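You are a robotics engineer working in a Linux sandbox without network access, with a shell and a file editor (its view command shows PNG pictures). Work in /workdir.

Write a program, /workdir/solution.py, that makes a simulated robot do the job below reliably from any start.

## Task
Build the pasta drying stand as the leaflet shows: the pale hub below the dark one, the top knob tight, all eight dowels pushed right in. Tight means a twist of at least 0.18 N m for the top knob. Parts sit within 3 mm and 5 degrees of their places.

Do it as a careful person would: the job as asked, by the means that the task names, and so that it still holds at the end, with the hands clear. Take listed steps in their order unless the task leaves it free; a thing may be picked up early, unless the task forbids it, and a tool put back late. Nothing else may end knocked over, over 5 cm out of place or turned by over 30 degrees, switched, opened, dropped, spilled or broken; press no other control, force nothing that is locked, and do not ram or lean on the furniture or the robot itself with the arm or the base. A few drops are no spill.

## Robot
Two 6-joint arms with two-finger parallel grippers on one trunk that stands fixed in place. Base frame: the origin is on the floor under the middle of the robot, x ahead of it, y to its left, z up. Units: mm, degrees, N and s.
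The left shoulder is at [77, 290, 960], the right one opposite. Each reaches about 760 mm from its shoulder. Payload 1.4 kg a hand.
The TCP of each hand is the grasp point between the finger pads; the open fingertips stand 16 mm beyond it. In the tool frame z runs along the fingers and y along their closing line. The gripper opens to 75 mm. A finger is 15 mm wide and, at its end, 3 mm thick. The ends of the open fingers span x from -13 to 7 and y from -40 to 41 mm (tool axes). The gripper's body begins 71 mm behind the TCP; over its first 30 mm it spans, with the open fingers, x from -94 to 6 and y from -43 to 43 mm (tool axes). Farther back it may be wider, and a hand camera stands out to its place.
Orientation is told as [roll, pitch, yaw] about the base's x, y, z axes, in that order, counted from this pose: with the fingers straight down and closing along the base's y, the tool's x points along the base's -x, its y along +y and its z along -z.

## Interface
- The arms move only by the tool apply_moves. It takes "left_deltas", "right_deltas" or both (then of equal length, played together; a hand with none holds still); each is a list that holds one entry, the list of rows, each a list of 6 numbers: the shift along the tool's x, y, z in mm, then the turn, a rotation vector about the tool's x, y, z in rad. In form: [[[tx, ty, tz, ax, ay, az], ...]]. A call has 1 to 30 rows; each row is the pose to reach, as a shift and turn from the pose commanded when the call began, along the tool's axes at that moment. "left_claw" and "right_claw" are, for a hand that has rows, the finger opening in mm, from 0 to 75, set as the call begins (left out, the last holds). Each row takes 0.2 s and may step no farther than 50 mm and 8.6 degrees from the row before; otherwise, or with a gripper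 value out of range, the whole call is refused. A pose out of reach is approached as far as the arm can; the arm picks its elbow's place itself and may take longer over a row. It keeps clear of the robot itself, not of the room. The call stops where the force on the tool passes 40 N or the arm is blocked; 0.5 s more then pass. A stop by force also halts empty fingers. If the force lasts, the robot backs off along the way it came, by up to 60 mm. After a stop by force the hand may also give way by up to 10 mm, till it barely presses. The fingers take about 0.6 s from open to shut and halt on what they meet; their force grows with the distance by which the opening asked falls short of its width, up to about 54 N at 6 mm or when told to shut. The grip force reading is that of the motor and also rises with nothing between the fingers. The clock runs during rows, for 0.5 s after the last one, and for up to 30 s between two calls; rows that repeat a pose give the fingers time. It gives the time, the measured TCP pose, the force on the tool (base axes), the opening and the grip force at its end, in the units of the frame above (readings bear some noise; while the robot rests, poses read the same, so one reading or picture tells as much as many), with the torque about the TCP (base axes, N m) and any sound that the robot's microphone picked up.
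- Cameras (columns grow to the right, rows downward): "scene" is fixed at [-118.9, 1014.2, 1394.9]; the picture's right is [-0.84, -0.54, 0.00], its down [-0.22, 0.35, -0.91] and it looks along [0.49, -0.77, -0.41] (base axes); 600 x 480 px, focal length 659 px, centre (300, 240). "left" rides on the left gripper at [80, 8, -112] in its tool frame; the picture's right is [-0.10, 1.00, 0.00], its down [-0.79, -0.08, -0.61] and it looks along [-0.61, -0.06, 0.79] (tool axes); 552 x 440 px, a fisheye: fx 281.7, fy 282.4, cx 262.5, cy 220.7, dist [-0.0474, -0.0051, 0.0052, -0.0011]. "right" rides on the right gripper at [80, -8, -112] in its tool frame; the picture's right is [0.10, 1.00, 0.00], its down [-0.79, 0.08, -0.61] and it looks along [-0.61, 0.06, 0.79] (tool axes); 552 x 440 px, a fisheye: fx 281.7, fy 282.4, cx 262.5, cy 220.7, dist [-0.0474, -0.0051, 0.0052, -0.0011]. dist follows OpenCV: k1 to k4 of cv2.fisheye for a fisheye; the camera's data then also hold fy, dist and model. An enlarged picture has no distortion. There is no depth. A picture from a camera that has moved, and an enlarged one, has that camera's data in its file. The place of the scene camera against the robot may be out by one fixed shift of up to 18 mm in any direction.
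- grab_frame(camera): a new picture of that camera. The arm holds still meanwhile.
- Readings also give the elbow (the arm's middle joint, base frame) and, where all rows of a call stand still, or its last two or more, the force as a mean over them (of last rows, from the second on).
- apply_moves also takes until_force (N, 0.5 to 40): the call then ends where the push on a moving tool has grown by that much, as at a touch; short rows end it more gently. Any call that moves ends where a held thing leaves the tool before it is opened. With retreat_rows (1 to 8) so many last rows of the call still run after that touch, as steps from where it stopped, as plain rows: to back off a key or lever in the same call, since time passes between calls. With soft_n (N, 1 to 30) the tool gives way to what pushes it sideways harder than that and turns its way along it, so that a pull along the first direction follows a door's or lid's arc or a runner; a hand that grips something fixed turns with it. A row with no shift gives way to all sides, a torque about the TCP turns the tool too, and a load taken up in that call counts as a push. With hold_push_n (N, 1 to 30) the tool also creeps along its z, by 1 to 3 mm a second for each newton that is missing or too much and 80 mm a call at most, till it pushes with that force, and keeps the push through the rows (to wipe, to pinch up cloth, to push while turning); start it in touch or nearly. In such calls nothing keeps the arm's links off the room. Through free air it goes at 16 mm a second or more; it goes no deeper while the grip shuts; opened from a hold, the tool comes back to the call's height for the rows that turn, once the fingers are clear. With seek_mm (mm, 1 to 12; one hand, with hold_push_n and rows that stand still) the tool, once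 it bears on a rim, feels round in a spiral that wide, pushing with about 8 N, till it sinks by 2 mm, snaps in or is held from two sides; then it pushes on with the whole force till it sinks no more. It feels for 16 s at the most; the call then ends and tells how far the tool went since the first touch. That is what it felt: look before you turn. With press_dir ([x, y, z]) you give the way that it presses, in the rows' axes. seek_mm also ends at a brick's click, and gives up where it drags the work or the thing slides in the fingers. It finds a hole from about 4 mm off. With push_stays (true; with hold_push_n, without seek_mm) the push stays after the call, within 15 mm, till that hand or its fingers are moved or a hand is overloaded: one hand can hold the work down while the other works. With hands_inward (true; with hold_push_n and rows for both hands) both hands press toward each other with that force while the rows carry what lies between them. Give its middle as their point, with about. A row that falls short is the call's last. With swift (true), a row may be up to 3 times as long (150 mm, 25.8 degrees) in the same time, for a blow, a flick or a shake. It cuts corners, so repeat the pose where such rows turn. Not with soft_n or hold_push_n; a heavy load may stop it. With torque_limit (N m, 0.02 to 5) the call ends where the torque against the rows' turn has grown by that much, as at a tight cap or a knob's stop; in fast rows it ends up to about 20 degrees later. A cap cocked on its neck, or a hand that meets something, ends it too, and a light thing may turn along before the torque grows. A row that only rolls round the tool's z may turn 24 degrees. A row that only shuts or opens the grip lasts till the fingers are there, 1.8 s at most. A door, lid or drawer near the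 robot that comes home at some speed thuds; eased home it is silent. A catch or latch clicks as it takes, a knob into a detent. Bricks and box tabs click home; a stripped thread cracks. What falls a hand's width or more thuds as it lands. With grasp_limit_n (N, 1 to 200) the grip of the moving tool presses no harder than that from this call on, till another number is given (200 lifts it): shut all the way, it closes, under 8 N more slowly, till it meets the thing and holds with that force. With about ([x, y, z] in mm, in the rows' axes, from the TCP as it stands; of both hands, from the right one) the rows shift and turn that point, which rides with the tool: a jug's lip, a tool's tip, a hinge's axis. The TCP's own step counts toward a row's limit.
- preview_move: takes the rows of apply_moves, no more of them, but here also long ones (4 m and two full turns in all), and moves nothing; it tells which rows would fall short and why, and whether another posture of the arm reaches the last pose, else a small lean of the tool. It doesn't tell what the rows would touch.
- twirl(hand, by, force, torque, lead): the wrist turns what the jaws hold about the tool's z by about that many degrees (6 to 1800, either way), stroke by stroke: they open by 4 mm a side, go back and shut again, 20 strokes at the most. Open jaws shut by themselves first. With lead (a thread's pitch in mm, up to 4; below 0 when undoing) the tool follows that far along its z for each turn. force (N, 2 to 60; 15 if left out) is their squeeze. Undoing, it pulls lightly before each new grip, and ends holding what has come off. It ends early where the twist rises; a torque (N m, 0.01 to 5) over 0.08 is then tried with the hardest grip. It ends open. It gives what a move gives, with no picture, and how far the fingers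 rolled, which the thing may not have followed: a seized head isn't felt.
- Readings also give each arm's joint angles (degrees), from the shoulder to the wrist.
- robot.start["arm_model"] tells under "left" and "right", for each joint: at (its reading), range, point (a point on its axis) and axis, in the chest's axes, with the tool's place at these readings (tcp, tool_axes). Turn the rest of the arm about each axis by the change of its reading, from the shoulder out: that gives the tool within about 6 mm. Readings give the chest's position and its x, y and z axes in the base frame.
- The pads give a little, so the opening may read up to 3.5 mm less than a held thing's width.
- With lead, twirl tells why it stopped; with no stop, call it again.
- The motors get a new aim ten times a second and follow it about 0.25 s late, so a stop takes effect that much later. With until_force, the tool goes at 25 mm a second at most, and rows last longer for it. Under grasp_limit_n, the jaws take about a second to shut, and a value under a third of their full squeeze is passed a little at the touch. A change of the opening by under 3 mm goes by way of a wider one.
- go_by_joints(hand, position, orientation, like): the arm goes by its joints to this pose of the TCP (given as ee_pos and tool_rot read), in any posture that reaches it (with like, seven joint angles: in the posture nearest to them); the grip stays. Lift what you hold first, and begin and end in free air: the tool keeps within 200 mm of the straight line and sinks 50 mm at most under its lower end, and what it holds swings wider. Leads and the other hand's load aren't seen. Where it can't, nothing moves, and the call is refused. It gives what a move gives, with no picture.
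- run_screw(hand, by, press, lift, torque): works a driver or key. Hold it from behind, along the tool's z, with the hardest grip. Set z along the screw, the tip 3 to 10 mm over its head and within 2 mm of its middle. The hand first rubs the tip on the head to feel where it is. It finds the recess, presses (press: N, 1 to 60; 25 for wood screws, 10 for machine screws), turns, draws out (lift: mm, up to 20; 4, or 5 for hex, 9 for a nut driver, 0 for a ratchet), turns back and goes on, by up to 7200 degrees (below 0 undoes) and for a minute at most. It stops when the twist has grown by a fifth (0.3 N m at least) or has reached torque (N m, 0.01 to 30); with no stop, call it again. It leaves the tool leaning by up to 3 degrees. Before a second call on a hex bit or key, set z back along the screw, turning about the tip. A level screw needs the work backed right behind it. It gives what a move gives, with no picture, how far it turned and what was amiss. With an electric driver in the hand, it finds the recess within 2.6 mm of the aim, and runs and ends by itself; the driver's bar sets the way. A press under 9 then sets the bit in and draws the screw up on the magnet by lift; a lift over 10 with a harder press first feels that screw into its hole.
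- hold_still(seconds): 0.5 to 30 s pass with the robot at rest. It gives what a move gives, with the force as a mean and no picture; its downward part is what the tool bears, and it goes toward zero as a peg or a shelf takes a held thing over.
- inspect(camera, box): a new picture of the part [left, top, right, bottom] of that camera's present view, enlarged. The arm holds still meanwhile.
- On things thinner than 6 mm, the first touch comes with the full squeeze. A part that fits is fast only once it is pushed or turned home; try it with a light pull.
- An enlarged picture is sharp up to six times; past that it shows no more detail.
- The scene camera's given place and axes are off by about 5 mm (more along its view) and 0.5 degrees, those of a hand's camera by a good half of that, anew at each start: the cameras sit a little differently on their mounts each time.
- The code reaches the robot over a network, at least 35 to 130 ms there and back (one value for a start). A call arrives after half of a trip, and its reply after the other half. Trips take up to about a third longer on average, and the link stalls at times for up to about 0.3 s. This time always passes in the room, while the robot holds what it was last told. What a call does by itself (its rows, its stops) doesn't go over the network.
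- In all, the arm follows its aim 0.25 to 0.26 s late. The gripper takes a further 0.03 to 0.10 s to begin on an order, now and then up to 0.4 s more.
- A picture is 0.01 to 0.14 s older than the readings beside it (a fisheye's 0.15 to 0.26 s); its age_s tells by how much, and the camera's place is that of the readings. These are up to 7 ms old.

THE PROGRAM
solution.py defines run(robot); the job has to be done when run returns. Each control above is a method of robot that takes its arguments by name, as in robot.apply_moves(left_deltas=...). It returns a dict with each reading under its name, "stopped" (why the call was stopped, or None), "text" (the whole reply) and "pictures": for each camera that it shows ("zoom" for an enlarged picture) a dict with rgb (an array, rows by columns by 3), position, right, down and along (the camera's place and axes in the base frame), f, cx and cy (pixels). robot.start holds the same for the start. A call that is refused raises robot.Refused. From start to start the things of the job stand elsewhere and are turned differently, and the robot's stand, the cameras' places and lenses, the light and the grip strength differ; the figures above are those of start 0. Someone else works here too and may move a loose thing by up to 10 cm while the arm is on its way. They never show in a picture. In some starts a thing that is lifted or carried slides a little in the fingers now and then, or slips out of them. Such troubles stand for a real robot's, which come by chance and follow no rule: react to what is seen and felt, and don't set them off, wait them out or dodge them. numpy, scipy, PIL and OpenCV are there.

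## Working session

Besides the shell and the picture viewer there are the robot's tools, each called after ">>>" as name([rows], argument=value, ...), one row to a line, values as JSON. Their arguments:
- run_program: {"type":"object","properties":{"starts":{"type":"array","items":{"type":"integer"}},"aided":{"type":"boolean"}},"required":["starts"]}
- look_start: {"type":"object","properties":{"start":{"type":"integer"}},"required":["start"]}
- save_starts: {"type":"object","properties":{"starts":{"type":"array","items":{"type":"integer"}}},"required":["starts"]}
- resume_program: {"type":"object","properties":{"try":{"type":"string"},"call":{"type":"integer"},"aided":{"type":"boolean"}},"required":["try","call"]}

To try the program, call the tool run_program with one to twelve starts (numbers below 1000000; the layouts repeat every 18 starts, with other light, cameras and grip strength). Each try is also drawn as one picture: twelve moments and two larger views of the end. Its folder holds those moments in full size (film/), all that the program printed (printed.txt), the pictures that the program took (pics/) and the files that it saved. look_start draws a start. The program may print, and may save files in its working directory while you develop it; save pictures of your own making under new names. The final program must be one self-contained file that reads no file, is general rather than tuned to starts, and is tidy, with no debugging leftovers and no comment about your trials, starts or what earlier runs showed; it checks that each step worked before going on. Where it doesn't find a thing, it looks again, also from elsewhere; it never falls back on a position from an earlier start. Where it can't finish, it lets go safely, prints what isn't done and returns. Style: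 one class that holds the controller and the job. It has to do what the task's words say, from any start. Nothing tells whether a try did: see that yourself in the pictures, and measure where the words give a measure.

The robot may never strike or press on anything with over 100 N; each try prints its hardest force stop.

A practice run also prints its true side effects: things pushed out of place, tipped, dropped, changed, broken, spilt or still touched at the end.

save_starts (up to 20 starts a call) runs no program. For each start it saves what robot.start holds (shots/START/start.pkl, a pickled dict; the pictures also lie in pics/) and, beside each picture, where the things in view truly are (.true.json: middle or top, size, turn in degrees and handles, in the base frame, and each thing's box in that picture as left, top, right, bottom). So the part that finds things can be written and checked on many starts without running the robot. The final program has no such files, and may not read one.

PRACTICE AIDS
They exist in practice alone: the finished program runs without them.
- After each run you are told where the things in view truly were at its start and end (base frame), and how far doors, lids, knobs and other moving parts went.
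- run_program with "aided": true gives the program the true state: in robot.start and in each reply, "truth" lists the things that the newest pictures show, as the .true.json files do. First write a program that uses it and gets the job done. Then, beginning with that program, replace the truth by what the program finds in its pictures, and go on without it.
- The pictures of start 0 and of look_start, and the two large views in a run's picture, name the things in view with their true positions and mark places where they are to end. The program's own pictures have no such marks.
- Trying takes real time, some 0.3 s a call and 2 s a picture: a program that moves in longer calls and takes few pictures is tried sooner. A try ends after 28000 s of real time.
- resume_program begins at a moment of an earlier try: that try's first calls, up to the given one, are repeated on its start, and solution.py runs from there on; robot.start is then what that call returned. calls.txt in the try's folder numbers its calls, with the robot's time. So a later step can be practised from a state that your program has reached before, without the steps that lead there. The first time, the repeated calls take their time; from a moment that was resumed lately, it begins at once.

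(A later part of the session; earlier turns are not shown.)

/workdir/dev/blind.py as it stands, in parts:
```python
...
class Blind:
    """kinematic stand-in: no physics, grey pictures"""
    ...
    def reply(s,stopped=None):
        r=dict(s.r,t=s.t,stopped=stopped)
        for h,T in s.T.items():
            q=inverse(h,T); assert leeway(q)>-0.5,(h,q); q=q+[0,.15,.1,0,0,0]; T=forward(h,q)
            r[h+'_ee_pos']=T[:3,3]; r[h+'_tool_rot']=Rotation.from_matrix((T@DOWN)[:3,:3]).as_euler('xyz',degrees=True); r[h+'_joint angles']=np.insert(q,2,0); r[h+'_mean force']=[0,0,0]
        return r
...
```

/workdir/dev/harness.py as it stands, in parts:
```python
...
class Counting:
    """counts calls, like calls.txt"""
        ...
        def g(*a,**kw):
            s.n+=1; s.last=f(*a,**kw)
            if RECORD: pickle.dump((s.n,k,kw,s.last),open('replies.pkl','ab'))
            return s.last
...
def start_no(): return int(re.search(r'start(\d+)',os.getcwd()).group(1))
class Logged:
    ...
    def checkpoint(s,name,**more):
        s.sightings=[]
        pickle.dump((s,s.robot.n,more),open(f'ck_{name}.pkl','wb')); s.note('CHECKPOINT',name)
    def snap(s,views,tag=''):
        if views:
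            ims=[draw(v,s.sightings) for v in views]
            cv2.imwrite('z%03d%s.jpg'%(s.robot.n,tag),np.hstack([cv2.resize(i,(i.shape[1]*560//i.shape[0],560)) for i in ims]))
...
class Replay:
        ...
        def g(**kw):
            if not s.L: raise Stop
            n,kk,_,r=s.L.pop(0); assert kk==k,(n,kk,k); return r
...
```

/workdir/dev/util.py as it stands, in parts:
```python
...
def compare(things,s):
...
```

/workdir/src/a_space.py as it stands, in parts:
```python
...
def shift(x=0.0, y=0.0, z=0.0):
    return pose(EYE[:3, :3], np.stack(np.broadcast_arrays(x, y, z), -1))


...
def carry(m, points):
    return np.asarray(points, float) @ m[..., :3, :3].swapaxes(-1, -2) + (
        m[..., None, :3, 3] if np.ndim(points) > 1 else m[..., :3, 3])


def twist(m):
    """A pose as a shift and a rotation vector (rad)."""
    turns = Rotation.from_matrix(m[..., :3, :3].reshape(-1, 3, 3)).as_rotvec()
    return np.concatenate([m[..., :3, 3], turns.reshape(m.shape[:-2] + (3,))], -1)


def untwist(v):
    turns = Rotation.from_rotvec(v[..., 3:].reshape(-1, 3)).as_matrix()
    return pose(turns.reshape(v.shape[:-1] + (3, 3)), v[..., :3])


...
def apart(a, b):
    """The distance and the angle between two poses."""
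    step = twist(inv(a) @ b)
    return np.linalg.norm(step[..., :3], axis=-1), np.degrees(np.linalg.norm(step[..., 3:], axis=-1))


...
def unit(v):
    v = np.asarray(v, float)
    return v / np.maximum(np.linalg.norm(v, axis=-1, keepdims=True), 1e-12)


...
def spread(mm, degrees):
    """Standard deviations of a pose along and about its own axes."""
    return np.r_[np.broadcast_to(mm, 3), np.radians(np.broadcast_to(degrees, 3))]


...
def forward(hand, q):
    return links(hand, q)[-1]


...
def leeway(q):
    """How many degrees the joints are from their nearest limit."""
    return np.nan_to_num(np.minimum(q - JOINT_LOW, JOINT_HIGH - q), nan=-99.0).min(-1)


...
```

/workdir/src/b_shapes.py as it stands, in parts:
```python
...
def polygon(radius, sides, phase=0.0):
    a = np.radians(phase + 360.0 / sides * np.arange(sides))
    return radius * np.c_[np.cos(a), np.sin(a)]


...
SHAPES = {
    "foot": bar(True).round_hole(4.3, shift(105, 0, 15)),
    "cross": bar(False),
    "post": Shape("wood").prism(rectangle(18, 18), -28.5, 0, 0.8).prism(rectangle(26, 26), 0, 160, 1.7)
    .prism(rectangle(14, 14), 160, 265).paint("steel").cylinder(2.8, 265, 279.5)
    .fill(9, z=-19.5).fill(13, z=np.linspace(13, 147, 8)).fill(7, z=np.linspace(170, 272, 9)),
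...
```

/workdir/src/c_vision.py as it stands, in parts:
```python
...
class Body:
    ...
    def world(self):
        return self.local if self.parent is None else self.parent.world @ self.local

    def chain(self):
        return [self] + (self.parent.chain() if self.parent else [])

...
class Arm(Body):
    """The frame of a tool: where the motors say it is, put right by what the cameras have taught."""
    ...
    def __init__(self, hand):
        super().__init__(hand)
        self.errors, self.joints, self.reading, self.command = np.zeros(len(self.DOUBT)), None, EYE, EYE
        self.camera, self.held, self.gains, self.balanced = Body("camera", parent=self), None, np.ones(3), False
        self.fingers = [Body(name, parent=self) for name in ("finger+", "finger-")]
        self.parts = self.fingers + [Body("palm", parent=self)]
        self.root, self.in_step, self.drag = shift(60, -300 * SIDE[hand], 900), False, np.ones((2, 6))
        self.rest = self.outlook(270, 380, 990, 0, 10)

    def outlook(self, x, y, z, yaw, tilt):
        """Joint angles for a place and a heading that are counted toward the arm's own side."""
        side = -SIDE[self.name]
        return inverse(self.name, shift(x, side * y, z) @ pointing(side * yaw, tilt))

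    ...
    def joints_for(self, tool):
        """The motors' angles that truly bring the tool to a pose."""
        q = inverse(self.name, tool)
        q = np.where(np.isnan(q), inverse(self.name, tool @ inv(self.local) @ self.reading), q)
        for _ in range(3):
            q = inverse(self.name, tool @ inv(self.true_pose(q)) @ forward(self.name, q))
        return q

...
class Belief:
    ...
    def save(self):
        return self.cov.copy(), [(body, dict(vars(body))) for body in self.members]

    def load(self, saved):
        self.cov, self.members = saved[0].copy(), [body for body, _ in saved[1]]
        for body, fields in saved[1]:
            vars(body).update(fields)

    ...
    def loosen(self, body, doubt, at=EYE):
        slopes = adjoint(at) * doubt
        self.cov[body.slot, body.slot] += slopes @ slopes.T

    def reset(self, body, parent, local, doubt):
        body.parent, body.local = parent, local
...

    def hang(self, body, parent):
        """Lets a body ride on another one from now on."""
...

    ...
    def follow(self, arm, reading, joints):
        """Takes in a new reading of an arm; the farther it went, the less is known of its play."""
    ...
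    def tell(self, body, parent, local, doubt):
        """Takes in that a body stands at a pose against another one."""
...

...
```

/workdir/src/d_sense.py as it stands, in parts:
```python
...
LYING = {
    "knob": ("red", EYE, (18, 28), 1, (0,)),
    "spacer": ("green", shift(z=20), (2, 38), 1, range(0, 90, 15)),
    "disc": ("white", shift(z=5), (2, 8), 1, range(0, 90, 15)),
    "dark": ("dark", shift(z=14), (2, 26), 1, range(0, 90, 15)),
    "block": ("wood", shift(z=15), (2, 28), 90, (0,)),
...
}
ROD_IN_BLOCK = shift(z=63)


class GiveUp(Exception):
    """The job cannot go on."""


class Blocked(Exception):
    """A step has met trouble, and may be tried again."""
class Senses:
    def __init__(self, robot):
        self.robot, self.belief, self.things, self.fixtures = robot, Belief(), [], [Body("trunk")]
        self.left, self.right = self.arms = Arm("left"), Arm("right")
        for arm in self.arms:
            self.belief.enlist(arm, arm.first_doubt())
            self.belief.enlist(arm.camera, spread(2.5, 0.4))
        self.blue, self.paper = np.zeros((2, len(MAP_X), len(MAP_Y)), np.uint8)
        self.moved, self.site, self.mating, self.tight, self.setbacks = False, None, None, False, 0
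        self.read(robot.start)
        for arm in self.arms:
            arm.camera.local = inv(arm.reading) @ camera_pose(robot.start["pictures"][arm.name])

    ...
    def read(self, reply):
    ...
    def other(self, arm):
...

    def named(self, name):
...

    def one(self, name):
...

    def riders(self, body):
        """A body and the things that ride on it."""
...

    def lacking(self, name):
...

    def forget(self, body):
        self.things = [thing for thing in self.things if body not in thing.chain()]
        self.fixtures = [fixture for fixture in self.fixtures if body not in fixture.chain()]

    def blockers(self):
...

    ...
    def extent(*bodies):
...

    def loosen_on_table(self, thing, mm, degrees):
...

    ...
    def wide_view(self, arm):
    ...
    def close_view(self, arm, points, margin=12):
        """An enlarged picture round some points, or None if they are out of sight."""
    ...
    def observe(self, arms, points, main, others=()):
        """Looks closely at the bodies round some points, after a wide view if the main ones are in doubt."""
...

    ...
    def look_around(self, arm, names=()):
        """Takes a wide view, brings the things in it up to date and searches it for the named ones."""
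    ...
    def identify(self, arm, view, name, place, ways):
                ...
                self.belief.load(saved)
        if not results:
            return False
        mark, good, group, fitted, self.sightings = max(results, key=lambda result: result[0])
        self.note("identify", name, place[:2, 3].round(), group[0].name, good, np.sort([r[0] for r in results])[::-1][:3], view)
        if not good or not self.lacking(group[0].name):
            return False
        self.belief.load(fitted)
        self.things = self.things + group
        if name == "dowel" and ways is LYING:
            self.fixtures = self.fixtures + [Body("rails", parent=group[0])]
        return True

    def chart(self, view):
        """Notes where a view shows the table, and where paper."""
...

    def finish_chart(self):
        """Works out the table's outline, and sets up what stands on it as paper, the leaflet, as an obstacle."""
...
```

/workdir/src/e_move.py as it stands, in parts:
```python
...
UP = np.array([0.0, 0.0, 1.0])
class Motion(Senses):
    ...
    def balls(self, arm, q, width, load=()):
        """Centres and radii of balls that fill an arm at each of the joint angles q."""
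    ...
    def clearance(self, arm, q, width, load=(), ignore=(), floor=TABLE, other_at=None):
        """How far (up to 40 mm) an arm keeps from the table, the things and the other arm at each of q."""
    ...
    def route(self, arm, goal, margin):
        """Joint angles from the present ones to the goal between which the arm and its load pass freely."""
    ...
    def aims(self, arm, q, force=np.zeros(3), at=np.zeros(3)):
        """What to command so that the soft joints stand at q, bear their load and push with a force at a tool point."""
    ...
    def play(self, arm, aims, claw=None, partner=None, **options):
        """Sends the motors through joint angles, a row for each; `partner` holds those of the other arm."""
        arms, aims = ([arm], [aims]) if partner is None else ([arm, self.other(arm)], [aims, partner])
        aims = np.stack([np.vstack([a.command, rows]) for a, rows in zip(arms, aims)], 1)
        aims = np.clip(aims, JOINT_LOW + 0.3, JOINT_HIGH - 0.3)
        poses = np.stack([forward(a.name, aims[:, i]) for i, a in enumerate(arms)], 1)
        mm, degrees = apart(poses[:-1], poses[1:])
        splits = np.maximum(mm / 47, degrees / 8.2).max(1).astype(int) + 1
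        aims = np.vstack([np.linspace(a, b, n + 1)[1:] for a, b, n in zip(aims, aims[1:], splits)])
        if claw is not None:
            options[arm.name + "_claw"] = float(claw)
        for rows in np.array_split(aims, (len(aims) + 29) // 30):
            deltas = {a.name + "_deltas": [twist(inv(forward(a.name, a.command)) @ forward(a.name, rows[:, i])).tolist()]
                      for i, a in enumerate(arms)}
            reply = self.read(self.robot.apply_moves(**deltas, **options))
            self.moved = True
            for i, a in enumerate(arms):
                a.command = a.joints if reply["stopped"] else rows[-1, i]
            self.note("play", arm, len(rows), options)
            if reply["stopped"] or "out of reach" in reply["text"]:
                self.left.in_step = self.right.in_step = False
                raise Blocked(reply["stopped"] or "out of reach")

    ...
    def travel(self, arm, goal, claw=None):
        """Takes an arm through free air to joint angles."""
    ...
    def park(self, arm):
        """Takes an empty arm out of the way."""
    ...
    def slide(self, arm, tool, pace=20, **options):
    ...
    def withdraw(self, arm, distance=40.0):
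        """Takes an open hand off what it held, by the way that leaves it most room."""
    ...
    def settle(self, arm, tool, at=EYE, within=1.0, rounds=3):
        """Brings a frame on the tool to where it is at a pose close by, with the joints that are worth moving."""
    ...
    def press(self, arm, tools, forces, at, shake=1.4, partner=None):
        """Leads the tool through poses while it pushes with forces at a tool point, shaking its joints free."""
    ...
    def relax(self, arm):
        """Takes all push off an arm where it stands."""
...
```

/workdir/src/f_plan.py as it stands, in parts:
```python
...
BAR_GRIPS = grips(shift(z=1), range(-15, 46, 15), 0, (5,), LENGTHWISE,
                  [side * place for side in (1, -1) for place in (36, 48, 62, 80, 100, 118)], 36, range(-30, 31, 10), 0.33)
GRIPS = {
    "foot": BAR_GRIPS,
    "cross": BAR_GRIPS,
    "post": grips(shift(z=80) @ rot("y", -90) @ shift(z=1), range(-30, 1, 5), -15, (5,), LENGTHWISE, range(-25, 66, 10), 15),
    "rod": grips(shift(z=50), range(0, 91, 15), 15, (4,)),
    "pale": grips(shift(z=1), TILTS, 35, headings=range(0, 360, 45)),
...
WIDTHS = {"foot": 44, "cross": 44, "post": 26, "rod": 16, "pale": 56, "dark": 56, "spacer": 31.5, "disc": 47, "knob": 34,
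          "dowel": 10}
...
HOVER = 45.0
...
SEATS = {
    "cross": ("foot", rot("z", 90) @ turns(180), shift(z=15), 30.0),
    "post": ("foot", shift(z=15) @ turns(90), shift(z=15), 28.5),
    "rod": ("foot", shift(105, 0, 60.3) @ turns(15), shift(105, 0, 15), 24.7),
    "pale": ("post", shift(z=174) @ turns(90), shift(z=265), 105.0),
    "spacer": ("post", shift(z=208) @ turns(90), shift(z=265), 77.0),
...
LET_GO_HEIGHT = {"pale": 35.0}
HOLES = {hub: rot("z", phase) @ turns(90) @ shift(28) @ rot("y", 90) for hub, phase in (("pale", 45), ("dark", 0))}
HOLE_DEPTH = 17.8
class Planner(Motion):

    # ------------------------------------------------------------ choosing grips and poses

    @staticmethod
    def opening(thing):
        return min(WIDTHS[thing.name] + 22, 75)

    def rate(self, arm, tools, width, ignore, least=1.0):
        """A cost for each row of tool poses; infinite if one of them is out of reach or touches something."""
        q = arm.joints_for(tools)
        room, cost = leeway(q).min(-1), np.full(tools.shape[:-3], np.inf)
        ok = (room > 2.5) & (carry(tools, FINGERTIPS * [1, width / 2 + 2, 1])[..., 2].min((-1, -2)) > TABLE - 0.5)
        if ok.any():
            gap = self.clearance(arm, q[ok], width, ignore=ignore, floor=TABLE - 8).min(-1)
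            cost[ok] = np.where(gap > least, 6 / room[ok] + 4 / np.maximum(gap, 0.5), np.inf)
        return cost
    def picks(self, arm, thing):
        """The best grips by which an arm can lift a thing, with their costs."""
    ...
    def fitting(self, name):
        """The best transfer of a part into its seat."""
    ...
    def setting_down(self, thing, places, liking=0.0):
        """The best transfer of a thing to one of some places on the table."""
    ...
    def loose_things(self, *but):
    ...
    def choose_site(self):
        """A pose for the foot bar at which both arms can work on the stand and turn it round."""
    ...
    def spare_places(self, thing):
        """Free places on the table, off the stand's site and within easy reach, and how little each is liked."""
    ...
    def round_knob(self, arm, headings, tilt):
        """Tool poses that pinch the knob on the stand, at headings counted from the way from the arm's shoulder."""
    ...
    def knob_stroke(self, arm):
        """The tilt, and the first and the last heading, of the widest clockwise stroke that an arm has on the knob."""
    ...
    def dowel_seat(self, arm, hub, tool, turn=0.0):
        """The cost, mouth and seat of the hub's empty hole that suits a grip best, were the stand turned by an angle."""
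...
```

```bash
cd /workdir; cat > src/g_fit.py <<'EOF'
from f_plan import *


class Mating:
    """A held part on its way into its seat on a host.

    Places are told in the frame of the mouth, where the part enters: z leads out of it."""

    def __init__(self, arm, thing, host, seat, mouth, depth):
        self.arm, self.thing, self.host, self.seat, self.mouth, self.depth = arm, thing, host, seat, mouth, depth
        self.tip = inv(seat) @ shift(*(-depth * mouth[:3, 2])) @ mouth
        self.brace = None

    @property
    def frame(self):
        return self.host.world @ self.mouth

    @property
    def tip_in_hand(self):
        return self.thing.local @ self.tip

    def tools(self, states):
        """Tool poses that put the part's tip at states: shifts in mm and turns in degrees."""
        return self.frame @ untwist(states * spread(1, 1)) @ inv(self.tip_in_hand)

    def state(self):
        return twist(inv(self.frame) @ self.thing.world @ self.tip) / spread(1, 1)

    def surroundings(self, radius, heights):
        radius *= 1.5 if self.thing.name == "cross" else 1.0
        return carry(self.frame, np.vstack([np.c_[polygon(radius, 4), np.full(4, z)] for z in heights]))


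def placed(side=(0, 0), height=0.0, lean=(0, 0), turn=0.0):
    """The state of a part that leans by some degrees toward x and y."""
    return np.array([*side, height, -lean[1], lean[0], turn], float)


# The drags by which a part finds its seat: the height at which it rests, how far short of the seat it starts, the way
# it is dragged and how it leans. The side that hangs low dips into the opening and stops the drag at the right place.
DRAGS = {
    "cross": [(0, (6, 7), (1, 0), (3, 0)), (-15, (0, 7), (0, 1), (0, -2.5))],
    "post": [(0, (3.5, 3.5), (1, 1), (5.5, 5.5))],
    "rod": [(0, (1.6, 1.6), (0.7, 0.7), (8, 8))],
    **dict.fromkeys(("pale", "spacer", "dark", "disc"), [(0, (2.8, 2.8), (1, 1), (-5.5, -5.5))]),
}
WOBBLE = 20.0  # how far the loose post's top may go along with what is dragged over it
REST, PUSH = 0 * UP, -2.5 * UP


class Fitter(Planner):

    # ------------------------------------------------------------ taking and leaving things

    def survey(self, names, near=None, least=0):
        """Looks from one place after another until the named parts are known."""
        places = [(arm, arm.outlook(*outlook)) for outlook in OUTLOOKS for arm in self.arms if not self.gripping(arm)]
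        if near is not None:
            places.sort(key=lambda place: np.hypot(*(forward(place[0].name, place[1])[:2, 3] + [40, 0] - near[:2])))
        for count, (arm, q) in enumerate(places):
            if count >= least and not any(map(self.lacking, names)):
                break
            if self.clearance(arm, q, 75, ignore=self.things) < 25 and not self.gripping(self.other(arm)):
                self.park(self.other(arm))
            if self.clearance(arm, q, 75) > 20:
                self.travel(arm, q, 75)
                view = self.look_around(arm, names)
                if count < least:
                    self.chart(view)

    def find(self, name):
        if self.lacking(name):
            self.survey([name], self.last_seen.get(name))
        if self.lacking(name):
            raise Blocked(f"the {name} is not to be found")
        return self.one(name)

    @staticmethod
    def gripping(arm):
        return arm.squeezing

    @staticmethod
    def fills(arm, thing):
        """Whether the fingers stand as they would with a thing between them."""
        return -4.5 < arm.width - WIDTHS[thing.name] < 10

    def examine(self, arm, thing):
        """Looks closely at a thing that lies under a hand, and finds out anew how it is turned if its holes are off."""
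        if thing not in self.observe([arm], self.extent(thing), [thing], arm.fingers):
            self.belief.loosen(thing, spread(2, 3))
            if thing not in self.observe([arm], self.extent(thing), [thing], arm.fingers):
                self.forget(thing.chain()[-1])
                raise Blocked(f"the {thing.name} is not where it was")
        sighting = next(s for s in self.sightings if s.body is thing)
        if (sighting.kind == 2).sum() > 12 and sighting.share(2) < 0.55 and thing.parent is None:
            saved, results = self.belief.save(), []
            for turn in LYING[thing.name][4]:
                thing.local = thing.local @ rot("z", turn)
                self.belief.reset(thing, None, thing.local, spread(1, (0.5, 0.5, 8)))
                for seen in self.belief.fit([(sighting.view, thing)], self.blockers(), (3, 2, 1.3, 1)):
                    results.append((seen.share() + seen.share(2), self.belief.save()))
                self.belief.load(saved)
            self.belief.load(max(results, key=lambda result: result[0], default=(0, saved))[1])
            self.note("turn checked", [round(r[0], 2) for r in results])

    def pick(self, arm, thing, grip):
        if not self.gripping(self.other(arm)):
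            self.park(self.other(arm))
        planned = thing.world
        self.travel(arm, arm.joints_for(shift(z=HOVER) @ planned @ grip), self.opening(thing))
        self.loosen_on_table(thing.chain()[-1], 2, 2)
        self.look_around(arm)
        if thing in self.things:
            self.examine(arm, thing)
        if thing not in self.things or np.greater(apart(planned @ grip, thing.world @ grip), (20, 12)).any():
            raise Blocked(f"the {thing.name} lies otherwise than it did")
        self.slide(arm, shift(z=8) @ thing.world @ grip)
        self.settle(arm, shift(z=8) @ thing.world @ grip, within=2.5, rounds=1)
        self.examine(arm, thing)
        self.settle(arm, thing.world @ grip, within=1.3)
        self.note("pick error", thing.name, twist(inv(thing.world @ grip) @ arm.world) / spread(1, 1))
        self.grip(arm, 0)
        if not self.fills(arm, thing):
            self.loosen_on_table(thing.chain()[-1], 8, 8)
            raise Blocked(f"the {thing.name} is not between the fingers")
        for rails in [fixture for fixture in self.fixtures if fixture.parent is thing]:
            rails.local, rails.parent = rails.world, None
        self.belief.hang(thing, arm)
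        arm.held = thing
        self.slide(arm, shift(z=HOVER) @ arm.world)
        self.check_hold(arm)
        self.note("held error", twist(inv(grip) @ inv(thing.local)) / spread(1, 1))

    def check_hold(self, arm):
        """Finds out how a thing sits in the hand."""
        thing = arm.held
        for doubt in (spread(1.5, 2), spread(5, 9)):
            if not self.fills(arm, thing):
                raise Blocked(f"the {thing.name} has slipped out")
            self.belief.loosen(thing, doubt, inv(thing.local))
            if thing in self.observe([arm], self.extent(thing), [thing], arm.fingers):
                return

    def let_go(self, arm, width):
        self.relax(arm)
        arm.held = None
        self.play(arm, [self.aims(arm, arm.joints)] * 2, width)

    def move(self, thing, places, liking=0.0):
        """Carries a thing to the best of some places on the table."""
        _, arm, grip, choice = self.setting_down(thing, places, liking)
        if arm is None:
            raise Blocked(f"the {thing.name} cannot be moved")
        if arm.held is not thing:
            self.pick(arm, thing, grip)
            cost, _, _, better = self.setting_down(thing, places, liking)
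            choice = better if np.isfinite(cost) else choice
        place = places[choice]
        self.travel(arm, arm.joints_for(shift(z=HOVER) @ place @ inv(thing.local)))
        self.check_hold(arm)
        self.look_around(arm)
        if self.room(thing.shape, place, [other for other in self.things if other is not thing]).min() < 4:
            raise Blocked(f"the place for the {thing.name} is taken")
        tools = shift(z=np.array([6, 3, 0, -2, -2, -2, -2])) @ place @ inv(thing.local)
        self.slide(arm, tools[0])
        self.settle(arm, tools[0], within=2.5, rounds=1)
        self.press(arm, tools, np.linspace(REST, PUSH, len(tools)), carry(thing.local, thing.shape.balls[:, :3].mean(0)), 0.9)
        self.let_go(arm, self.opening(thing) - 6)
        self.belief.reset(thing, None, place, np.zeros(6))
        self.loosen_on_table(thing, 4, 3)
        self.withdraw(arm)
        self.examine(arm, thing)

    def put_aside(self, thing):
        self.note("put aside", thing.name)
        self.move(thing, *self.spare_places(thing))

    def make_room(self, name, place, *but):
        """Puts aside the loose parts that lie where a part is to go."""
        for _ in range(3):
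            loose = self.loose_things("foot", *but)
            gaps = self.room(SHAPES[name], place, loose)
            if gaps.min() < 10:
                self.put_aside(loose[gaps.argmin()])

    # ------------------------------------------------------------ fitting one part into another

    def loosen_stand(self, doubt):
        foot, post = self.one("foot"), self.one("post")
        self.belief.loosen(foot, spread((3 * doubt, 3 * doubt, 0.1), (0.1, 0.1, 1.5 * doubt)))
        if post and post.parent is foot:
            self.belief.loosen(post, spread(0.1, (0.9, 0.9, 0.5)))

    def see(self, m, touched=True, arms=None):
        """Looks at a mating, with ever wider doubts until it is made out, and gives its state."""
        for doubt in (1.0 * touched, 3, 8):
            if m.arm.held and not self.fills(m.arm, m.thing):
                raise Blocked(f"the {m.thing.name} has slipped out")
            if doubt:
                self.belief.loosen(m.thing, doubt * spread(0.7, 1.2), inv(m.thing.local) if m.arm.held else m.tip)
                self.loosen_stand(doubt)
            met = self.observe(arms or self.arms, m.surroundings(35, (-25, 50)), [m.thing, m.host], self.riders(self.one("foot")))
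            self.note("SEEN", m.state(), self.belief.doubt(m.thing, m.host, m.tip).round(1), "foot", self.one("foot").world[:2, 3].round(1))
            if m.thing in met and self.belief.doubt(m.thing, m.host, m.tip)[:3].max() < 2:
                return m.state()
        raise Blocked(f"the {m.thing.name} cannot be made out")

    def present(self, m):
        """Brings a held part before its seat, and the other hand's camera to where it sees both."""
        helper = self.other(m.arm)
        if not self.gripping(helper):
            self.park(helper)
        self.travel(m.arm, m.arm.joints_for(m.tools(placed(height=32))))
        if not self.gripping(helper):
            points, seated = m.surroundings(22, (2, 12)), m.tools(placed(height=LET_GO_HEIGHT.get(m.thing.name, 0) - m.depth))
            lookouts = self.lookouts(helper, points, m.arm.camera.world[:3, 3] - points.mean(0), m.arm.joints_for(seated))
            for q in lookouts[self.tries:][:30:6]:
                if self.route(helper, q, 11) is not None:
                    self.travel(helper, q, 75)
                    break
        self.see(m)

    def push(self, m, start, *stages, shake=0.9):
        """Leads a mating from a start (state, force) through stages (rows, state, force)."""
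        keys = np.array([np.r_[state, force] for *_, state, force in (start, *stages)])
        times = np.cumsum([0] + [rows for rows, *_ in stages])
        rows = np.transpose([np.interp(np.arange(1, times[-1] + 1), times, key) for key in keys.T])
        forces, counter = rows[:, 6:] @ m.frame[:3, :3].T, None
        if m.brace is not None:
            share = (m.frame[2, 3] - TABLE) / (self.one("knob").world[2, 3] + 23 - TABLE)
            counter = self.aims(self.other(m.arm), np.tile(m.brace, (len(rows), 1)), -share * forces - 4 * UP)
        self.press(m.arm, m.tools(rows[:, :6]), forces, m.tip_in_hand[:3, 3], shake, counter)
        self.note("felt", m.state())
        return m.state()

    def drag(self, m, level, side, way, lean):
        """Sets the leaning part down beside its seat and drags it until it is caught, then rights it."""
        aim = placed(side, level - 1.5, lean)
        state = self.push(m, (placed(side, m.state()[2], lean), REST), (4, aim, REST), (3, aim, PUSH), (3, aim, PUSH))
        sunk, play = min(state[2], level) - 2.5, WOBBLE if m.host.name == "post" else 0.0
        while state[2] > sunk and state[:2] @ way < (2 + play) * way @ way and (aim - state)[:2] @ unit(way) < 9:
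            state = self.push(m, (aim, PUSH), (4, (aim := aim + placed(3 * way)), PUSH), (1, aim, PUSH))
        along = np.r_[0.8 * unit(way) * (state[2] > sunk), 0]
        upright, firm = placed(state[:2] * (not play or state[2] > sunk), state[2] - 2), along + 1.8 * PUSH
        state = self.push(m, (placed(state[:2], state[2], lean), PUSH + along), (8, upright, firm), (1, upright, firm))
        if state[2] > sunk - 2:
            twisted = [(rows, upright + placed(turn=turn), firm) for rows, turn in ((3, 2.5), (6, -2.5), (3, 0))]
            self.push(m, (upright, firm), *twisted)

    def drag_ways(self, m):
        """The ways to mirror a part's drags that the arm can follow, the easiest first."""
        ways = np.array([[1, 1], [1, -1], [-1, 1], [-1, -1]])
        states = np.array([[placed(-way * short, level, way * lean) for level, short, _, lean in DRAGS[m.thing.name]]
                           for way in ways])
        q = m.arm.joints_for(m.tools(states))
        room = np.minimum(leeway(q), 12).min(1)
        q, ways, room = q[room > 2], ways[room > 2], room[room > 2]
        gap = self.clearance(m.arm, q, m.arm.width).min(1) if len(q) else 0
        return ways[np.argsort(-room - np.minimum(gap, 10), kind="stable")]

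    def enter(self, m, mirror):
        """Lets a part find the mouth of its seat by drags, and tells whether it has."""
        for level, short, way, lean in DRAGS[m.thing.name]:
            side, way, lean = -mirror * short, mirror * way, mirror * lean
            if level:
                side = np.where(short, side, m.state()[:2])
            else:
                if m.host.name == "post":
                    self.slide(m.arm, m.tools(placed(height=19)))
                    self.settle(m.arm, m.tools(placed(height=18)), m.tip_in_hand, 1.5, 2)
                    self.see(m, False)
                    self.slide(m.arm, m.tools(placed(height=8)), 5)
                self.slide(m.arm, m.tools(placed(side, 7, lean)), 10)
                self.see(m, False)
                self.settle(m.arm, m.tools(placed(side, 4, lean)), m.tip_in_hand, 1.5, 2)
            self.drag(m, level, side, way, lean)
            if self.see(m)[2] > level - 3:
                return False
        return True

    def aim(self, m):
        """Brings a part's tip straight before the mouth."""
        self.slide(m.arm, m.tools(placed(height=8)))
        self.see(m, False)
        for _ in range(3):
            self.settle(m.arm, m.tools(placed(height=4)), m.tip_in_hand, 0.9)
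            if np.hypot(*self.see(m, False)[:2]) < 1.1:
                break

    def land(self, m, search):
        """Sets an aimed part's tip against the mouth, feeling round by `search` mm."""
        aim = placed(height=-1.5)
        circle = [(2, aim + placed(side), PUSH) for side in polygon(search, 6)] if search else []
        return self.push(m, (placed(height=m.state()[2]), REST), (3, aim, REST), (3, aim, PUSH), *circle, (3, aim, PUSH), shake=1.1)

    def push_home(self, m):
        """Leads an entered part all the way in, and tells whether it got there."""
        short = LET_GO_HEIGHT.get(m.thing.name, 0)
        end = placed(height=short - m.depth)
        for shake in (0.9, 1.5):
            if m.host.name == "post":
                yaw = np.degrees(np.arctan2(m.host.local[1, 0], m.host.local[0, 0]))
                self.belief.reset(m.host, m.host.parent, shift(z=15) @ rot("z", yaw), spread(0.2, 0.8))
            height, near = m.state()[2], end + placed(height=3)
            for _ in range(4):
                if height > end[2] + 5:
                    height = self.push(m, (placed(height=height), PUSH), (int((height - end[2]) / 7) + 3, near, PUSH),
                                       (2, near, PUSH), shake=shake)[2]
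            if not short:
                firm = (2 if m.brace is not None else 3) * PUSH
                self.push(m, (end, PUSH), (3, end, firm), (3, end, firm), (3, end, REST), shake=shake)
            if self.see(m)[2] < end[2] + (12 if short else 1 if m.brace is not None else 2.5):
                return True
        return False

    def back_out(self, m):
        """Draws a part out of its seat again."""
        state, clear = m.state(), 20 if m.host.name == "post" else 10
        out = placed(state[:2], clear)
        self.push(m, (state, REST), (int(abs(clear - state[2]) / 4) + 3, out, REST), (2, out, REST))

    def sits(self, m):
        """Whether a part that has been let go sits in its seat. It rides on its host from now on."""
        self.belief.reset(m.thing, m.host, m.seat, spread(1, 1))
        state = self.see(m)
        if max(np.hypot(*state[:2]), abs(state[2] + m.depth)) > 2.6 or np.hypot(*state[3:5]) > 4.5:
            return False
        self.belief.tell(m.thing, m.host, m.seat, spread(0.4, 1.5))
        return True

    def leave(self, m):
        """Lets go of a part that is home, and pushes it in anew if it does not stay there."""
        grip = inv(m.thing.local)
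        for _ in range(3):
            self.let_go(m.arm, self.opening(m.thing) - 6)
            self.belief.reset(m.thing, m.host, m.seat, spread(1, 1))
            self.withdraw(m.arm)
            if self.sits(m):
                return
            self.slide(m.arm, m.thing.world @ grip)
            self.settle(m.arm, m.thing.world @ grip, within=1.5)
            self.grip(m.arm, 0)
            self.belief.hang(m.thing, m.arm)
            m.arm.held = m.thing
            if not self.push_home(m):
                break
        raise Blocked(f"the {m.thing.name} does not stay in its seat")
EOF
cat > src/h_job.py <<'EOF'
from g_fit import *

RUNNING_TWIST, FINAL_TWIST = 0.25, 0.45


class Job(Fitter):

    # ------------------------------------------------------------ the knob

    def reach_knob(self, arm, heading, tilt):
        """Puts the open fingers round the knob on the stand."""
        tool = self.round_knob(arm, heading, tilt)
        if apart(arm.world, tool)[0] > 20:
            self.travel(arm, arm.joints_for(tool @ shift(z=-45)), 56)
            self.see_stand(arm)
            self.slide(arm, self.round_knob(arm, heading, tilt))
        else:
            headings = np.linspace(self.knob_heading(arm), heading, 20)
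            self.follow(arm, np.vstack([arm.world[None], self.round_knob(arm, headings[1:], tilt)]), 40, claw=52)

    def knob_heading(self, arm):
        now, ahead = arm.world[:2, 2], self.round_knob(arm, 0, 45)[:2, 2]
        return np.degrees(np.arctan2(ahead[0] * now[1] - ahead[1] * now[0], ahead @ now))

    def pinch_knob(self, arm, force):
        self.grip(arm, 0, force)
        if not self.fills(arm, self.one("knob")):
            raise Blocked("the knob is not between the fingers")

    def stroke(self, arm, tilt, first, last, limit, pace=40):
        """Takes a new hold of the knob and turns it clockwise. Gives the degrees turned, and whether the twist ended it."""
        self.reach_knob(arm, first, tilt)
        self.pinch_knob(arm, 100 * limit + 5)
        start, stopped = self.knob_heading(arm), False
        try:
            self.follow(arm, self.round_knob(arm, np.linspace(first, last, 20), tilt), pace, torque_limit=limit)
        except Blocked as reason:
            if not (stopped := "torque" in str(reason)):
                raise
        self.note("stroke", round(start - self.knob_heading(arm)), stopped, self.reply[arm.name + "_wrist_torque"])
        return start - self.knob_heading(arm), stopped

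    def see_stand(self, arm, doubt=1.0):
        """Looks at the stand's top with one camera."""
        knob, stand = self.one("knob"), self.riders(self.one("foot"))
        for doubt in (doubt, 4, 10):
            self.loosen_stand(doubt)
            met = self.observe([arm], self.extent(knob, self.one("dark")), [knob], stand)
            self.note("stand", twist(self.one("foot").world)[[0, 1, 5]] / spread(1, 1)[[0, 1, 5]], "knob", knob.local[:3, 3])
            if len(met) > 1:
                return met
        raise Blocked("the stand cannot be made out")

    def knob_gap(self, arm):
        """How far the knob stands above the disc."""
        knob = self.one("knob")
        for _ in range(2):
            self.belief.loosen(knob, spread((0.1, 0.1, 1), 0.2))
            if knob in self.see_stand(arm):
                break
        return (inv(self.one("disc").world) @ knob.world)[2, 3] - 5

    def hold_foot(self, arm):
        """Grips a bar of the foot, so that the stand does not turn with the knob."""
        bars, (tools, _) = [self.one("foot"), self.one("cross")], BAR_GRIPS
        tools = tools[np.abs(tools[:, 2, 1]) < 0.01]
        choices = np.vstack([bar.world @ tools for bar in bars])
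        cost = self.rate(arm, choices[:, None] @ shift(z=np.array([0, -20, -45])), 68, bars, 6)
        if not np.isfinite(cost).any():
            raise Blocked("the foot cannot be held")
        bar, grip = bars[cost.argmin() // len(tools)], tools[cost.argmin() % len(tools)]
        self.travel(arm, arm.joints_for(bar.world @ grip @ shift(z=-45)), 68)
        self.look_around(arm)
        self.slide(arm, bar.world @ grip)
        self.settle(arm, bar.world @ grip, within=2, rounds=2)
        self.grip(arm, 0)
        if not self.fills(arm, bar):
            raise Blocked("the foot is not between the fingers")

    def start_thread(self, m):
        """Sets the knob on the stud and turns it until the thread has taken."""
        for search in (0, 1.5, 2.5):
            self.aim(m)
            self.land(m, search)
            for first in (0, -35):
                height = m.state()[2]
                self.follow(m.arm, m.tools(np.array([placed(height=height, turn=first - turn) for turn in range(0, 36, 5)])),
                            30, PUSH)
            if self.see(m)[2] < -4.5:
                self.let_go(m.arm, 52)
                self.belief.hang(m.thing, m.host)
                return
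            self.back_out(m)
            self.see(m)
        raise Blocked("the knob does not go onto the stud")

    def tighten(self):
        """Runs the knob down to the disc and turns it tight, while the other hand holds the foot."""
        knob = self.one("knob")
        arm = min(self.arms, key=lambda arm: apart(arm.root, knob.world)[0] * (apart(arm.world, knob.world)[0] > 60))
        holder = self.other(arm)
        self.hold_foot(holder)
        tilt, first, last = self.knob_stroke(arm)
        self.reach_knob(arm, first, tilt)
        gap, idle = self.knob_gap(arm), 0
        while idle < 3:
            for _ in range(6):
                turned, stopped = self.stroke(arm, tilt, first, last, RUNNING_TWIST + 0.05 * idle)
                knob.local = knob.local @ shift(z=-turned / 360)
                if stopped:
                    break
            self.reach_knob(arm, first, tilt)
            gap, before = self.knob_gap(arm), gap
            self.note("gap", gap)
            if stopped and gap < 0.7 and self.stroke(arm, tilt, first, first - 40, FINAL_TWIST, 10)[1]:
                self.tight = True
                self.let_go(arm, 52)
                self.let_go(holder, 68)
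                self.withdraw(holder)
                return
            idle = idle + 1 if gap > before - 0.2 else 0
        raise Blocked("the knob does not get tight")

    # ------------------------------------------------------------ the dowels

    def dowels_in(self, hub):
        return [dowel for dowel in self.named("dowel") if dowel.parent is hub]

    def face_hole(self, arm, hub, tool):
        """Turns the stand by its knob until an empty hole of a hub suits an arm that holds a dowel with a grip."""
        holder, foot, angles = self.other(arm), self.one("foot"), np.arange(0, 360, 15)
        for _ in range(7):
            costs = [self.dowel_seat(arm, hub, tool, -turn)[0] + 0.5 * (turn > 0) + turn / 400 for turn in angles]
            self.note("face", np.array(costs))
            if not np.isfinite(costs).any():
                break
            if not (turn := angles[np.argmin(costs)]):
                return
            self.park(arm)
            tilt, first, last = self.knob_stroke(holder)
            last = max(last, 0 - turn)
            turned, _ = self.stroke(holder, tilt, min(first, last + turn), last, FINAL_TWIST, 25)
            foot.local = foot.local @ rot("z", -turned)
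            self.reach_knob(holder, 8 * SIDE[holder.name], 36)
            self.see_stand(holder, 3)
        raise Blocked(f"no hole of the {hub.name} hub can be reached")

    def take_dowel(self, arm):
        if not any(dowel.parent is None for dowel in self.named("dowel")):
            self.survey(["dowel"], self.last_seen.get("dowel"))
        choices = [(cost[0] + apart(arm.root, dowel.world)[0] / 40, dowel, tools[0])
                   for dowel in self.named("dowel") if dowel.parent is None
                   for tools, cost in [self.picks(arm, dowel)] if len(tools)]
        if not choices:
            raise Blocked("no dowel can be reached")
        self.pick(arm, *min(choices, key=lambda choice: choice[0])[1:])

    def add_dowel(self, hub):
        arm, holder = self.feeder, self.other(self.feeder)
        if not arm.held:
            self.face_hole(arm, hub, GRIPS["dowel"][0][GRIPS["dowel"][1].argmin()])
            self.take_dowel(arm)
        if not np.isfinite(self.dowel_seat(arm, hub, inv(arm.held.local))[0]):
            self.face_hole(arm, hub, inv(arm.held.local))
        if not self.gripping(holder):
            self.reach_knob(holder, 8 * SIDE[holder.name], 36)
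            self.settle(holder, self.round_knob(holder, 8 * SIDE[holder.name], 36), within=1.5, rounds=2)
            self.pinch_knob(holder, 40)
        _, mouth, seat = self.dowel_seat(arm, hub, inv(arm.held.local))
        m = self.mating = Mating(arm, arm.held, hub, seat, mouth, HOLE_DEPTH)
        m.brace = holder.joints
        self.present(m)
        for search in (0, 1.5, 2.5):
            self.aim(m)
            height = self.land(m, search)[2]
            if self.push(m, (placed(height=height), PUSH), (4, deeper := placed(height=height - 5), PUSH), (3, deeper, PUSH))[2] < -6:
                if self.push_home(m):
                    self.note("HOME", m)
                    self.leave(m)
                    return self.relax(holder)
            self.back_out(m)
            self.see(m)
        raise Blocked("the dowel does not go in")

    # ------------------------------------------------------------ the steps of the leaflet

    def first_look(self):
        """Learns how the cameras sit on the hands, and where everything lies."""
        for arm in self.arms:
            self.travel(arm, arm.outlook(*OUTLOOKS[0]), 75)
            self.wide_view(arm)
            view = self.close_view(arm, self.extent(*arm.fingers)[:16])
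            self.belief.fit([(view, finger) for finger in arm.fingers], arm.parts, (5, 4, 3, 2, 1.3, 1))
        self.survey(list(LYING), least=8)
        self.finish_chart()

    def lay_foot(self):
        """Moves the drilled foot bar to where the stand is to be built."""
        for name in LYING.keys() - {"dowel"}:
            self.find(name)
        if self.site is None:
            self.site = self.choose_site()
        if np.greater(apart(self.one("foot").world, self.site), (8, 6)).any():
            self.make_room("foot", self.site)
            if not self.holder_of("foot") and self.setting_down(self.one("foot"), self.site[None])[0] > 5:
                self.put_aside(self.one("foot"))
            self.move(self.one("foot"), self.site[None])
        self.site = self.one("foot").world

    def holder_of(self, name):
        return next((arm for arm in self.arms if arm.held and arm.held.name == name), None)

    def fit(self, name):
        """Puts a part into its seat."""
        host, seats, mouth, depth = SEATS[name]
        if self.find(name).parent is self.find(host):
            return
        if name == "cross" and not self.holder_of(name):
            self.make_room(name, self.one(host).world @ seats[0], name)
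        cost, arm, grip, choice = self.fitting(name)
        self.note("plan", name, arm and arm.name, cost)
        if name != "rod" and cost > (4.5 if name == "cross" and not self.holder_of(name) else 99):
            self.put_aside(self.one(name))
            cost, arm, grip, choice = self.fitting(name)
        if arm is None:
            raise Blocked(f"the {name} cannot be taken to its seat")
        thing = self.one(name)
        if arm.held is not thing:
            self.pick(arm, thing, grip)
            cost, _, _, better = self.fitting(name)
            choice = better if np.isfinite(cost) else choice
        m = self.mating = Mating(arm, thing, self.one(host), seats[choice], mouth, depth)
        self.present(m)
        if name == "knob":
            return self.start_thread(m)
        for mirror in (list(self.drag_ways(m)) * 4)[self.tries % 2:][:3]:
            if self.enter(m, mirror) and self.push_home(m):
                return self.leave(m)
            self.back_out(m)
            self.see(m)
        raise Blocked(f"the {name} does not go in")

    def recover(self):
        """After trouble: frees what is still held from its seat, opens the other hands and takes them off the work."""
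        m, self.mating = self.mating, None
        at_seat = m and m.arm.held is m.thing and np.hypot(*m.state()[:2]) < 25 and m.state()[2] < 10
        for arm in sorted(self.arms, key=lambda arm: arm.held is None):
            thing = arm.held
            if thing and self.fills(arm, thing):
                if at_seat:
                    self.back_out(m)
                elif self.extent(thing)[:, 2].min() < TABLE + 30:
                    self.slide(arm, shift(z=HOVER) @ arm.world)
            elif thing:
                self.forget(thing)
                self.let_go(arm, self.opening(thing))
                self.withdraw(arm)
                if at_seat and m.thing.name != "knob":
                    self.things = self.things + [thing]
                    try:
                        if not self.sits(m):
                            self.forget(thing)
                    except Blocked:
                        self.forget(thing)
            elif self.gripping(arm) or self.clearance(arm, arm.joints, arm.width) < 15:
                self.let_go(arm, min(arm.width + 18 * self.gripping(arm), 75))
                self.withdraw(arm)

    def persist(self, step, *arguments):
        """Does a step, and tries it again after trouble."""
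        for self.tries in range(7):
            try:
                if self.tries:
                    self.recover()
                step(*arguments)
                self.mating = None
                self.note("DONE", step.__name__, *arguments)
                return
            except (Blocked, self.robot.Refused) as trouble:
                self.setbacks += 1
                print(f"Trouble: {(reason := trouble)}")
                self.note("TROUBLE", trouble)
        raise GiveUp(reason)

    def build(self):
        self.persist(self.first_look)
        self.persist(self.lay_foot)
        for name in SEATS:
            self.persist(self.fit, name)
        self.persist(self.tighten)
        self.add_dowels()

    def add_dowels(self):
        rack = self.last_seen["dowel"]
        self.feeder = min(self.arms, key=lambda arm: np.linalg.norm(arm.root[:3, 3] - rack))
        for hub in map(self.one, HOLES):
            while len(self.dowels_in(hub)) < 4:
                self.persist(self.add_dowel, hub)

    def clear_hands(self):
        self.recover()
        for arm in self.arms:
            self.park(arm)
EOF
python3 - <<'EOF'
p='/workdir/src/d_sense.py'; s=open(p).read()
s=s.replace('''ROD_IN_BLOCK = shift(z=63)
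''','''ROD_IN_BLOCK = shift(z=63)
# Where a hand stands to look over the table: x, y and z, its heading and its tilt.
OUTLOOKS = [(290, 380, 1000, 8, 5), (300, 150, 1000, -15, 5), (420, 150, 1050, -10, 22), (420, 380, 1050, 5, 22),
            (400, 30, 1030, -35, 22), (500, 260, 1000, 0, 30), (330, 500, 1000, 30, 8), (230, 260, 1000, -10, 0),
            (480, 470, 980, 25, 30), (500, 80, 1000, -25, 35), (330, -10, 1000, -45, 10), (380, 280, 1020, 0, 12)]
''')
s=s.replace('''        self.moved, self.site, self.mating, self.tight, self.setbacks = False, None, None, False, 0
''','''        self.moved, self.last_seen, self.sightings, self.setbacks, self.tries = False, {}, [], 0, 0
        self.table, self.site, self.mating, self.feeder, self.tight = None, None, None, None, False
''')
s=s.replace('''    def forget(self, body):
''','''    def forget(self, body):
        self.last_seen[body.name] = body.world[:3, 3]
''').replace('''        self.things = self.things + group
''','''        self.things, self.last_seen[group[0].name] = self.things + group, place[:3, 3]
''')
open(p,'w').write(s)
p='/workdir/src/c_vision.py'; s=open(p).read()
s=s.replace("self.root, self.in_step, self.drag = shift(60, -300 * SIDE[hand], 900), False, np.ones((2, 6))","self.root, self.drag = shift(60, -300 * SIDE[hand], 900), np.ones((2, 6))\n        self.in_step, self.gripping = False, False")
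open(p,'w').write(s)
p='/workdir/src/e_move.py'; s=open(p).read()
s=s.replace('''            options[arm.name + "_claw"] = float(claw)''','''            options[arm.name + "_claw"], arm.gripping = float(claw), claw == 0''')
open(p,'w').write(s)
import re
for f in ('g_fit','h_job'):
    p=f'/workdir/src/{f}.py'; s=open(p).read()
    s=s.replace('''    @staticmethod
    def gripping(arm):
        return arm.squeezing

''','')
    s=s.replace("self.gripping(self.other(arm))","self.other(arm).gripping")
    s=re.sub(r"self\.gripping\((\w+)\)",r"\1.gripping",s)
    open(p,'w').write(s)
EOF
cat > dev/lab.py <<'EOF'
from harness import *
from h_job import *
class Lab(Logged,Job):
    def note(s,kind,*w):
        if kind=='track':
            views,met,missed=w; s.snap(views); kind='wide' if views and views[0].dist is not None else 'look'
            w=(' '.join('%s:%s%.0f'%(g.view.camera.parent.name[0],g.body.name[:3],100*g.share()) for g in s.sightings if g.body in met),*(['MISSED']+[b.name for b in missed] if missed else []))
        if kind=='HOME': w=()
        if kind=='DONE':
            w=[getattr(x,'name',x) for x in w]; s.done=getattr(s,'done',0)+1; s.checkpoint('%02d'%s.done)
        if kind=='TROUBLE': s.checkpoint('trouble%d'%s.robot.n)
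        Logged.note(s,kind,*w)
def fresh(robot):
    pickle.dump(robot.start,open('start.pkl','wb')); return Lab(Counting(robot))
EOF
cat > solution.py <<'EOF'
import sys; sys.path.insert(0,'/workdir/dev')
from lab import *
def run(robot):
    s=fresh(robot); t=time.process_time()
    s.persist(s.first_look)
    s.note('RESULT',compare(s.things,start_no()),'lacking',[n for n in LYING if s.lacking(n)],'cpu %.0f'%(time.process_time()-t))
EOF
cat > dev/smoke.py <<'EOF'
from blind import *
import lab,runpy,harness
k=int(sys.argv[1]); os.makedirs(f'/tmp/start{k}',exist_ok=True); os.chdir(f'/tmp/start{k}'); os.system('rm -f *')
R=Blind(k); old=lab.resume
def resume(robot,path):
    J,m=old(robot,path)
    for a in J.arms: R.T[a.name]=forward(a.name,a.command); R.r[a.name+'_gripper_width']=a.width
    return J,m
lab.resume=resume
runpy.run_path('/workdir/solution.py')['run'](R); os.system('tail -1 log.txt')
EOF
cd dev; time python3 -W ignore smoke.py 3 2>&1 | tail; python3 - <<'EOF'
import sys; sys.path.insert(0,'/workdir/dev')
from lab import *
a=Arm('left')
print([leeway(a.outlook(*o)).round() for o in OUTLOOKS],[leeway(a.outlook(270,y,990,0,10)).round() for y in (380,450,520)])
EOF
```

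```text
181 91.0 RESULT blo(-79,-289|-9) rod(-79,-289|-9) dar(-83,-131|7) pal(-82,-149|10) spa(153,-161|-3) lacking ['disc', 'post', 'foot', 'cross', 'dowel'] cpu 44
[np.float64(12.0), np.float64(12.0), np.float64(15.0), np.float64(17.0), np.float64(16.0), np.float64(37.0), np.float64(13.0), np.float64(7.0), np.float64(40.0), np.float64(41.0), np.float64(6.0), np.float64(14.0)] [np.float64(18.0), np.float64(18.0), np.float64(16.0)]
real	0m44.484s
user	0m43.505s
sys	0m0.572s
```

```bash
cd /workdir; wc -l src/*.py dev/lab.py solution.py; cat solution.py; grep -n "gripping" src/*.py | cut -c1-150 | head -20
```

```text
   172 src/a_space.py
   214 src/b_shapes.py
   432 src/c_vision.py
   268 src/d_sense.py
   220 src/e_move.py
   238 src/f_plan.py
   343 src/g_fit.py
   303 src/h_job.py
    14 dev/lab.py
     6 solution.py
  2210 total
import sys; sys.path.insert(0,'/workdir/dev')
from lab import *
def run(robot):
    s=fresh(robot); t=time.process_time()
    s.persist(s.first_look)
    s.note('RESULT',compare(s.things,start_no()),'lacking',[n for n in LYING if s.lacking(n)],'cpu %.0f'%(time.process_time()-t))
src/c_vision.py:43:        self.in_step, self.gripping = False, False
src/e_move.py:114:            options[arm.name + "_claw"], arm.gripping = float(claw), claw == 0
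src/g_fit.py:57:        places = [(arm, arm.outlook(*outlook)) for outlook in OUTLOOKS for arm in self.arms if not arm.gripping]
src/g_fit.py:63:            if self.clearance(arm, q, 75, ignore=self.things) < 25 and not self.other(arm).gripping:
src/g_fit.py:103:        if not self.other(arm).gripping:
src/g_fit.py:207:        if not helper.gripping:
src/g_fit.py:210:        if not helper.gripping:
src/h_job.py:165:        if not holder.gripping:
src/h_job.py:265:            elif arm.gripping or self.clearance(arm, arm.joints, arm.width) < 15:
src/h_job.py:266:                self.let_go(arm, min(arm.width + 18 * arm.gripping, 75))
```

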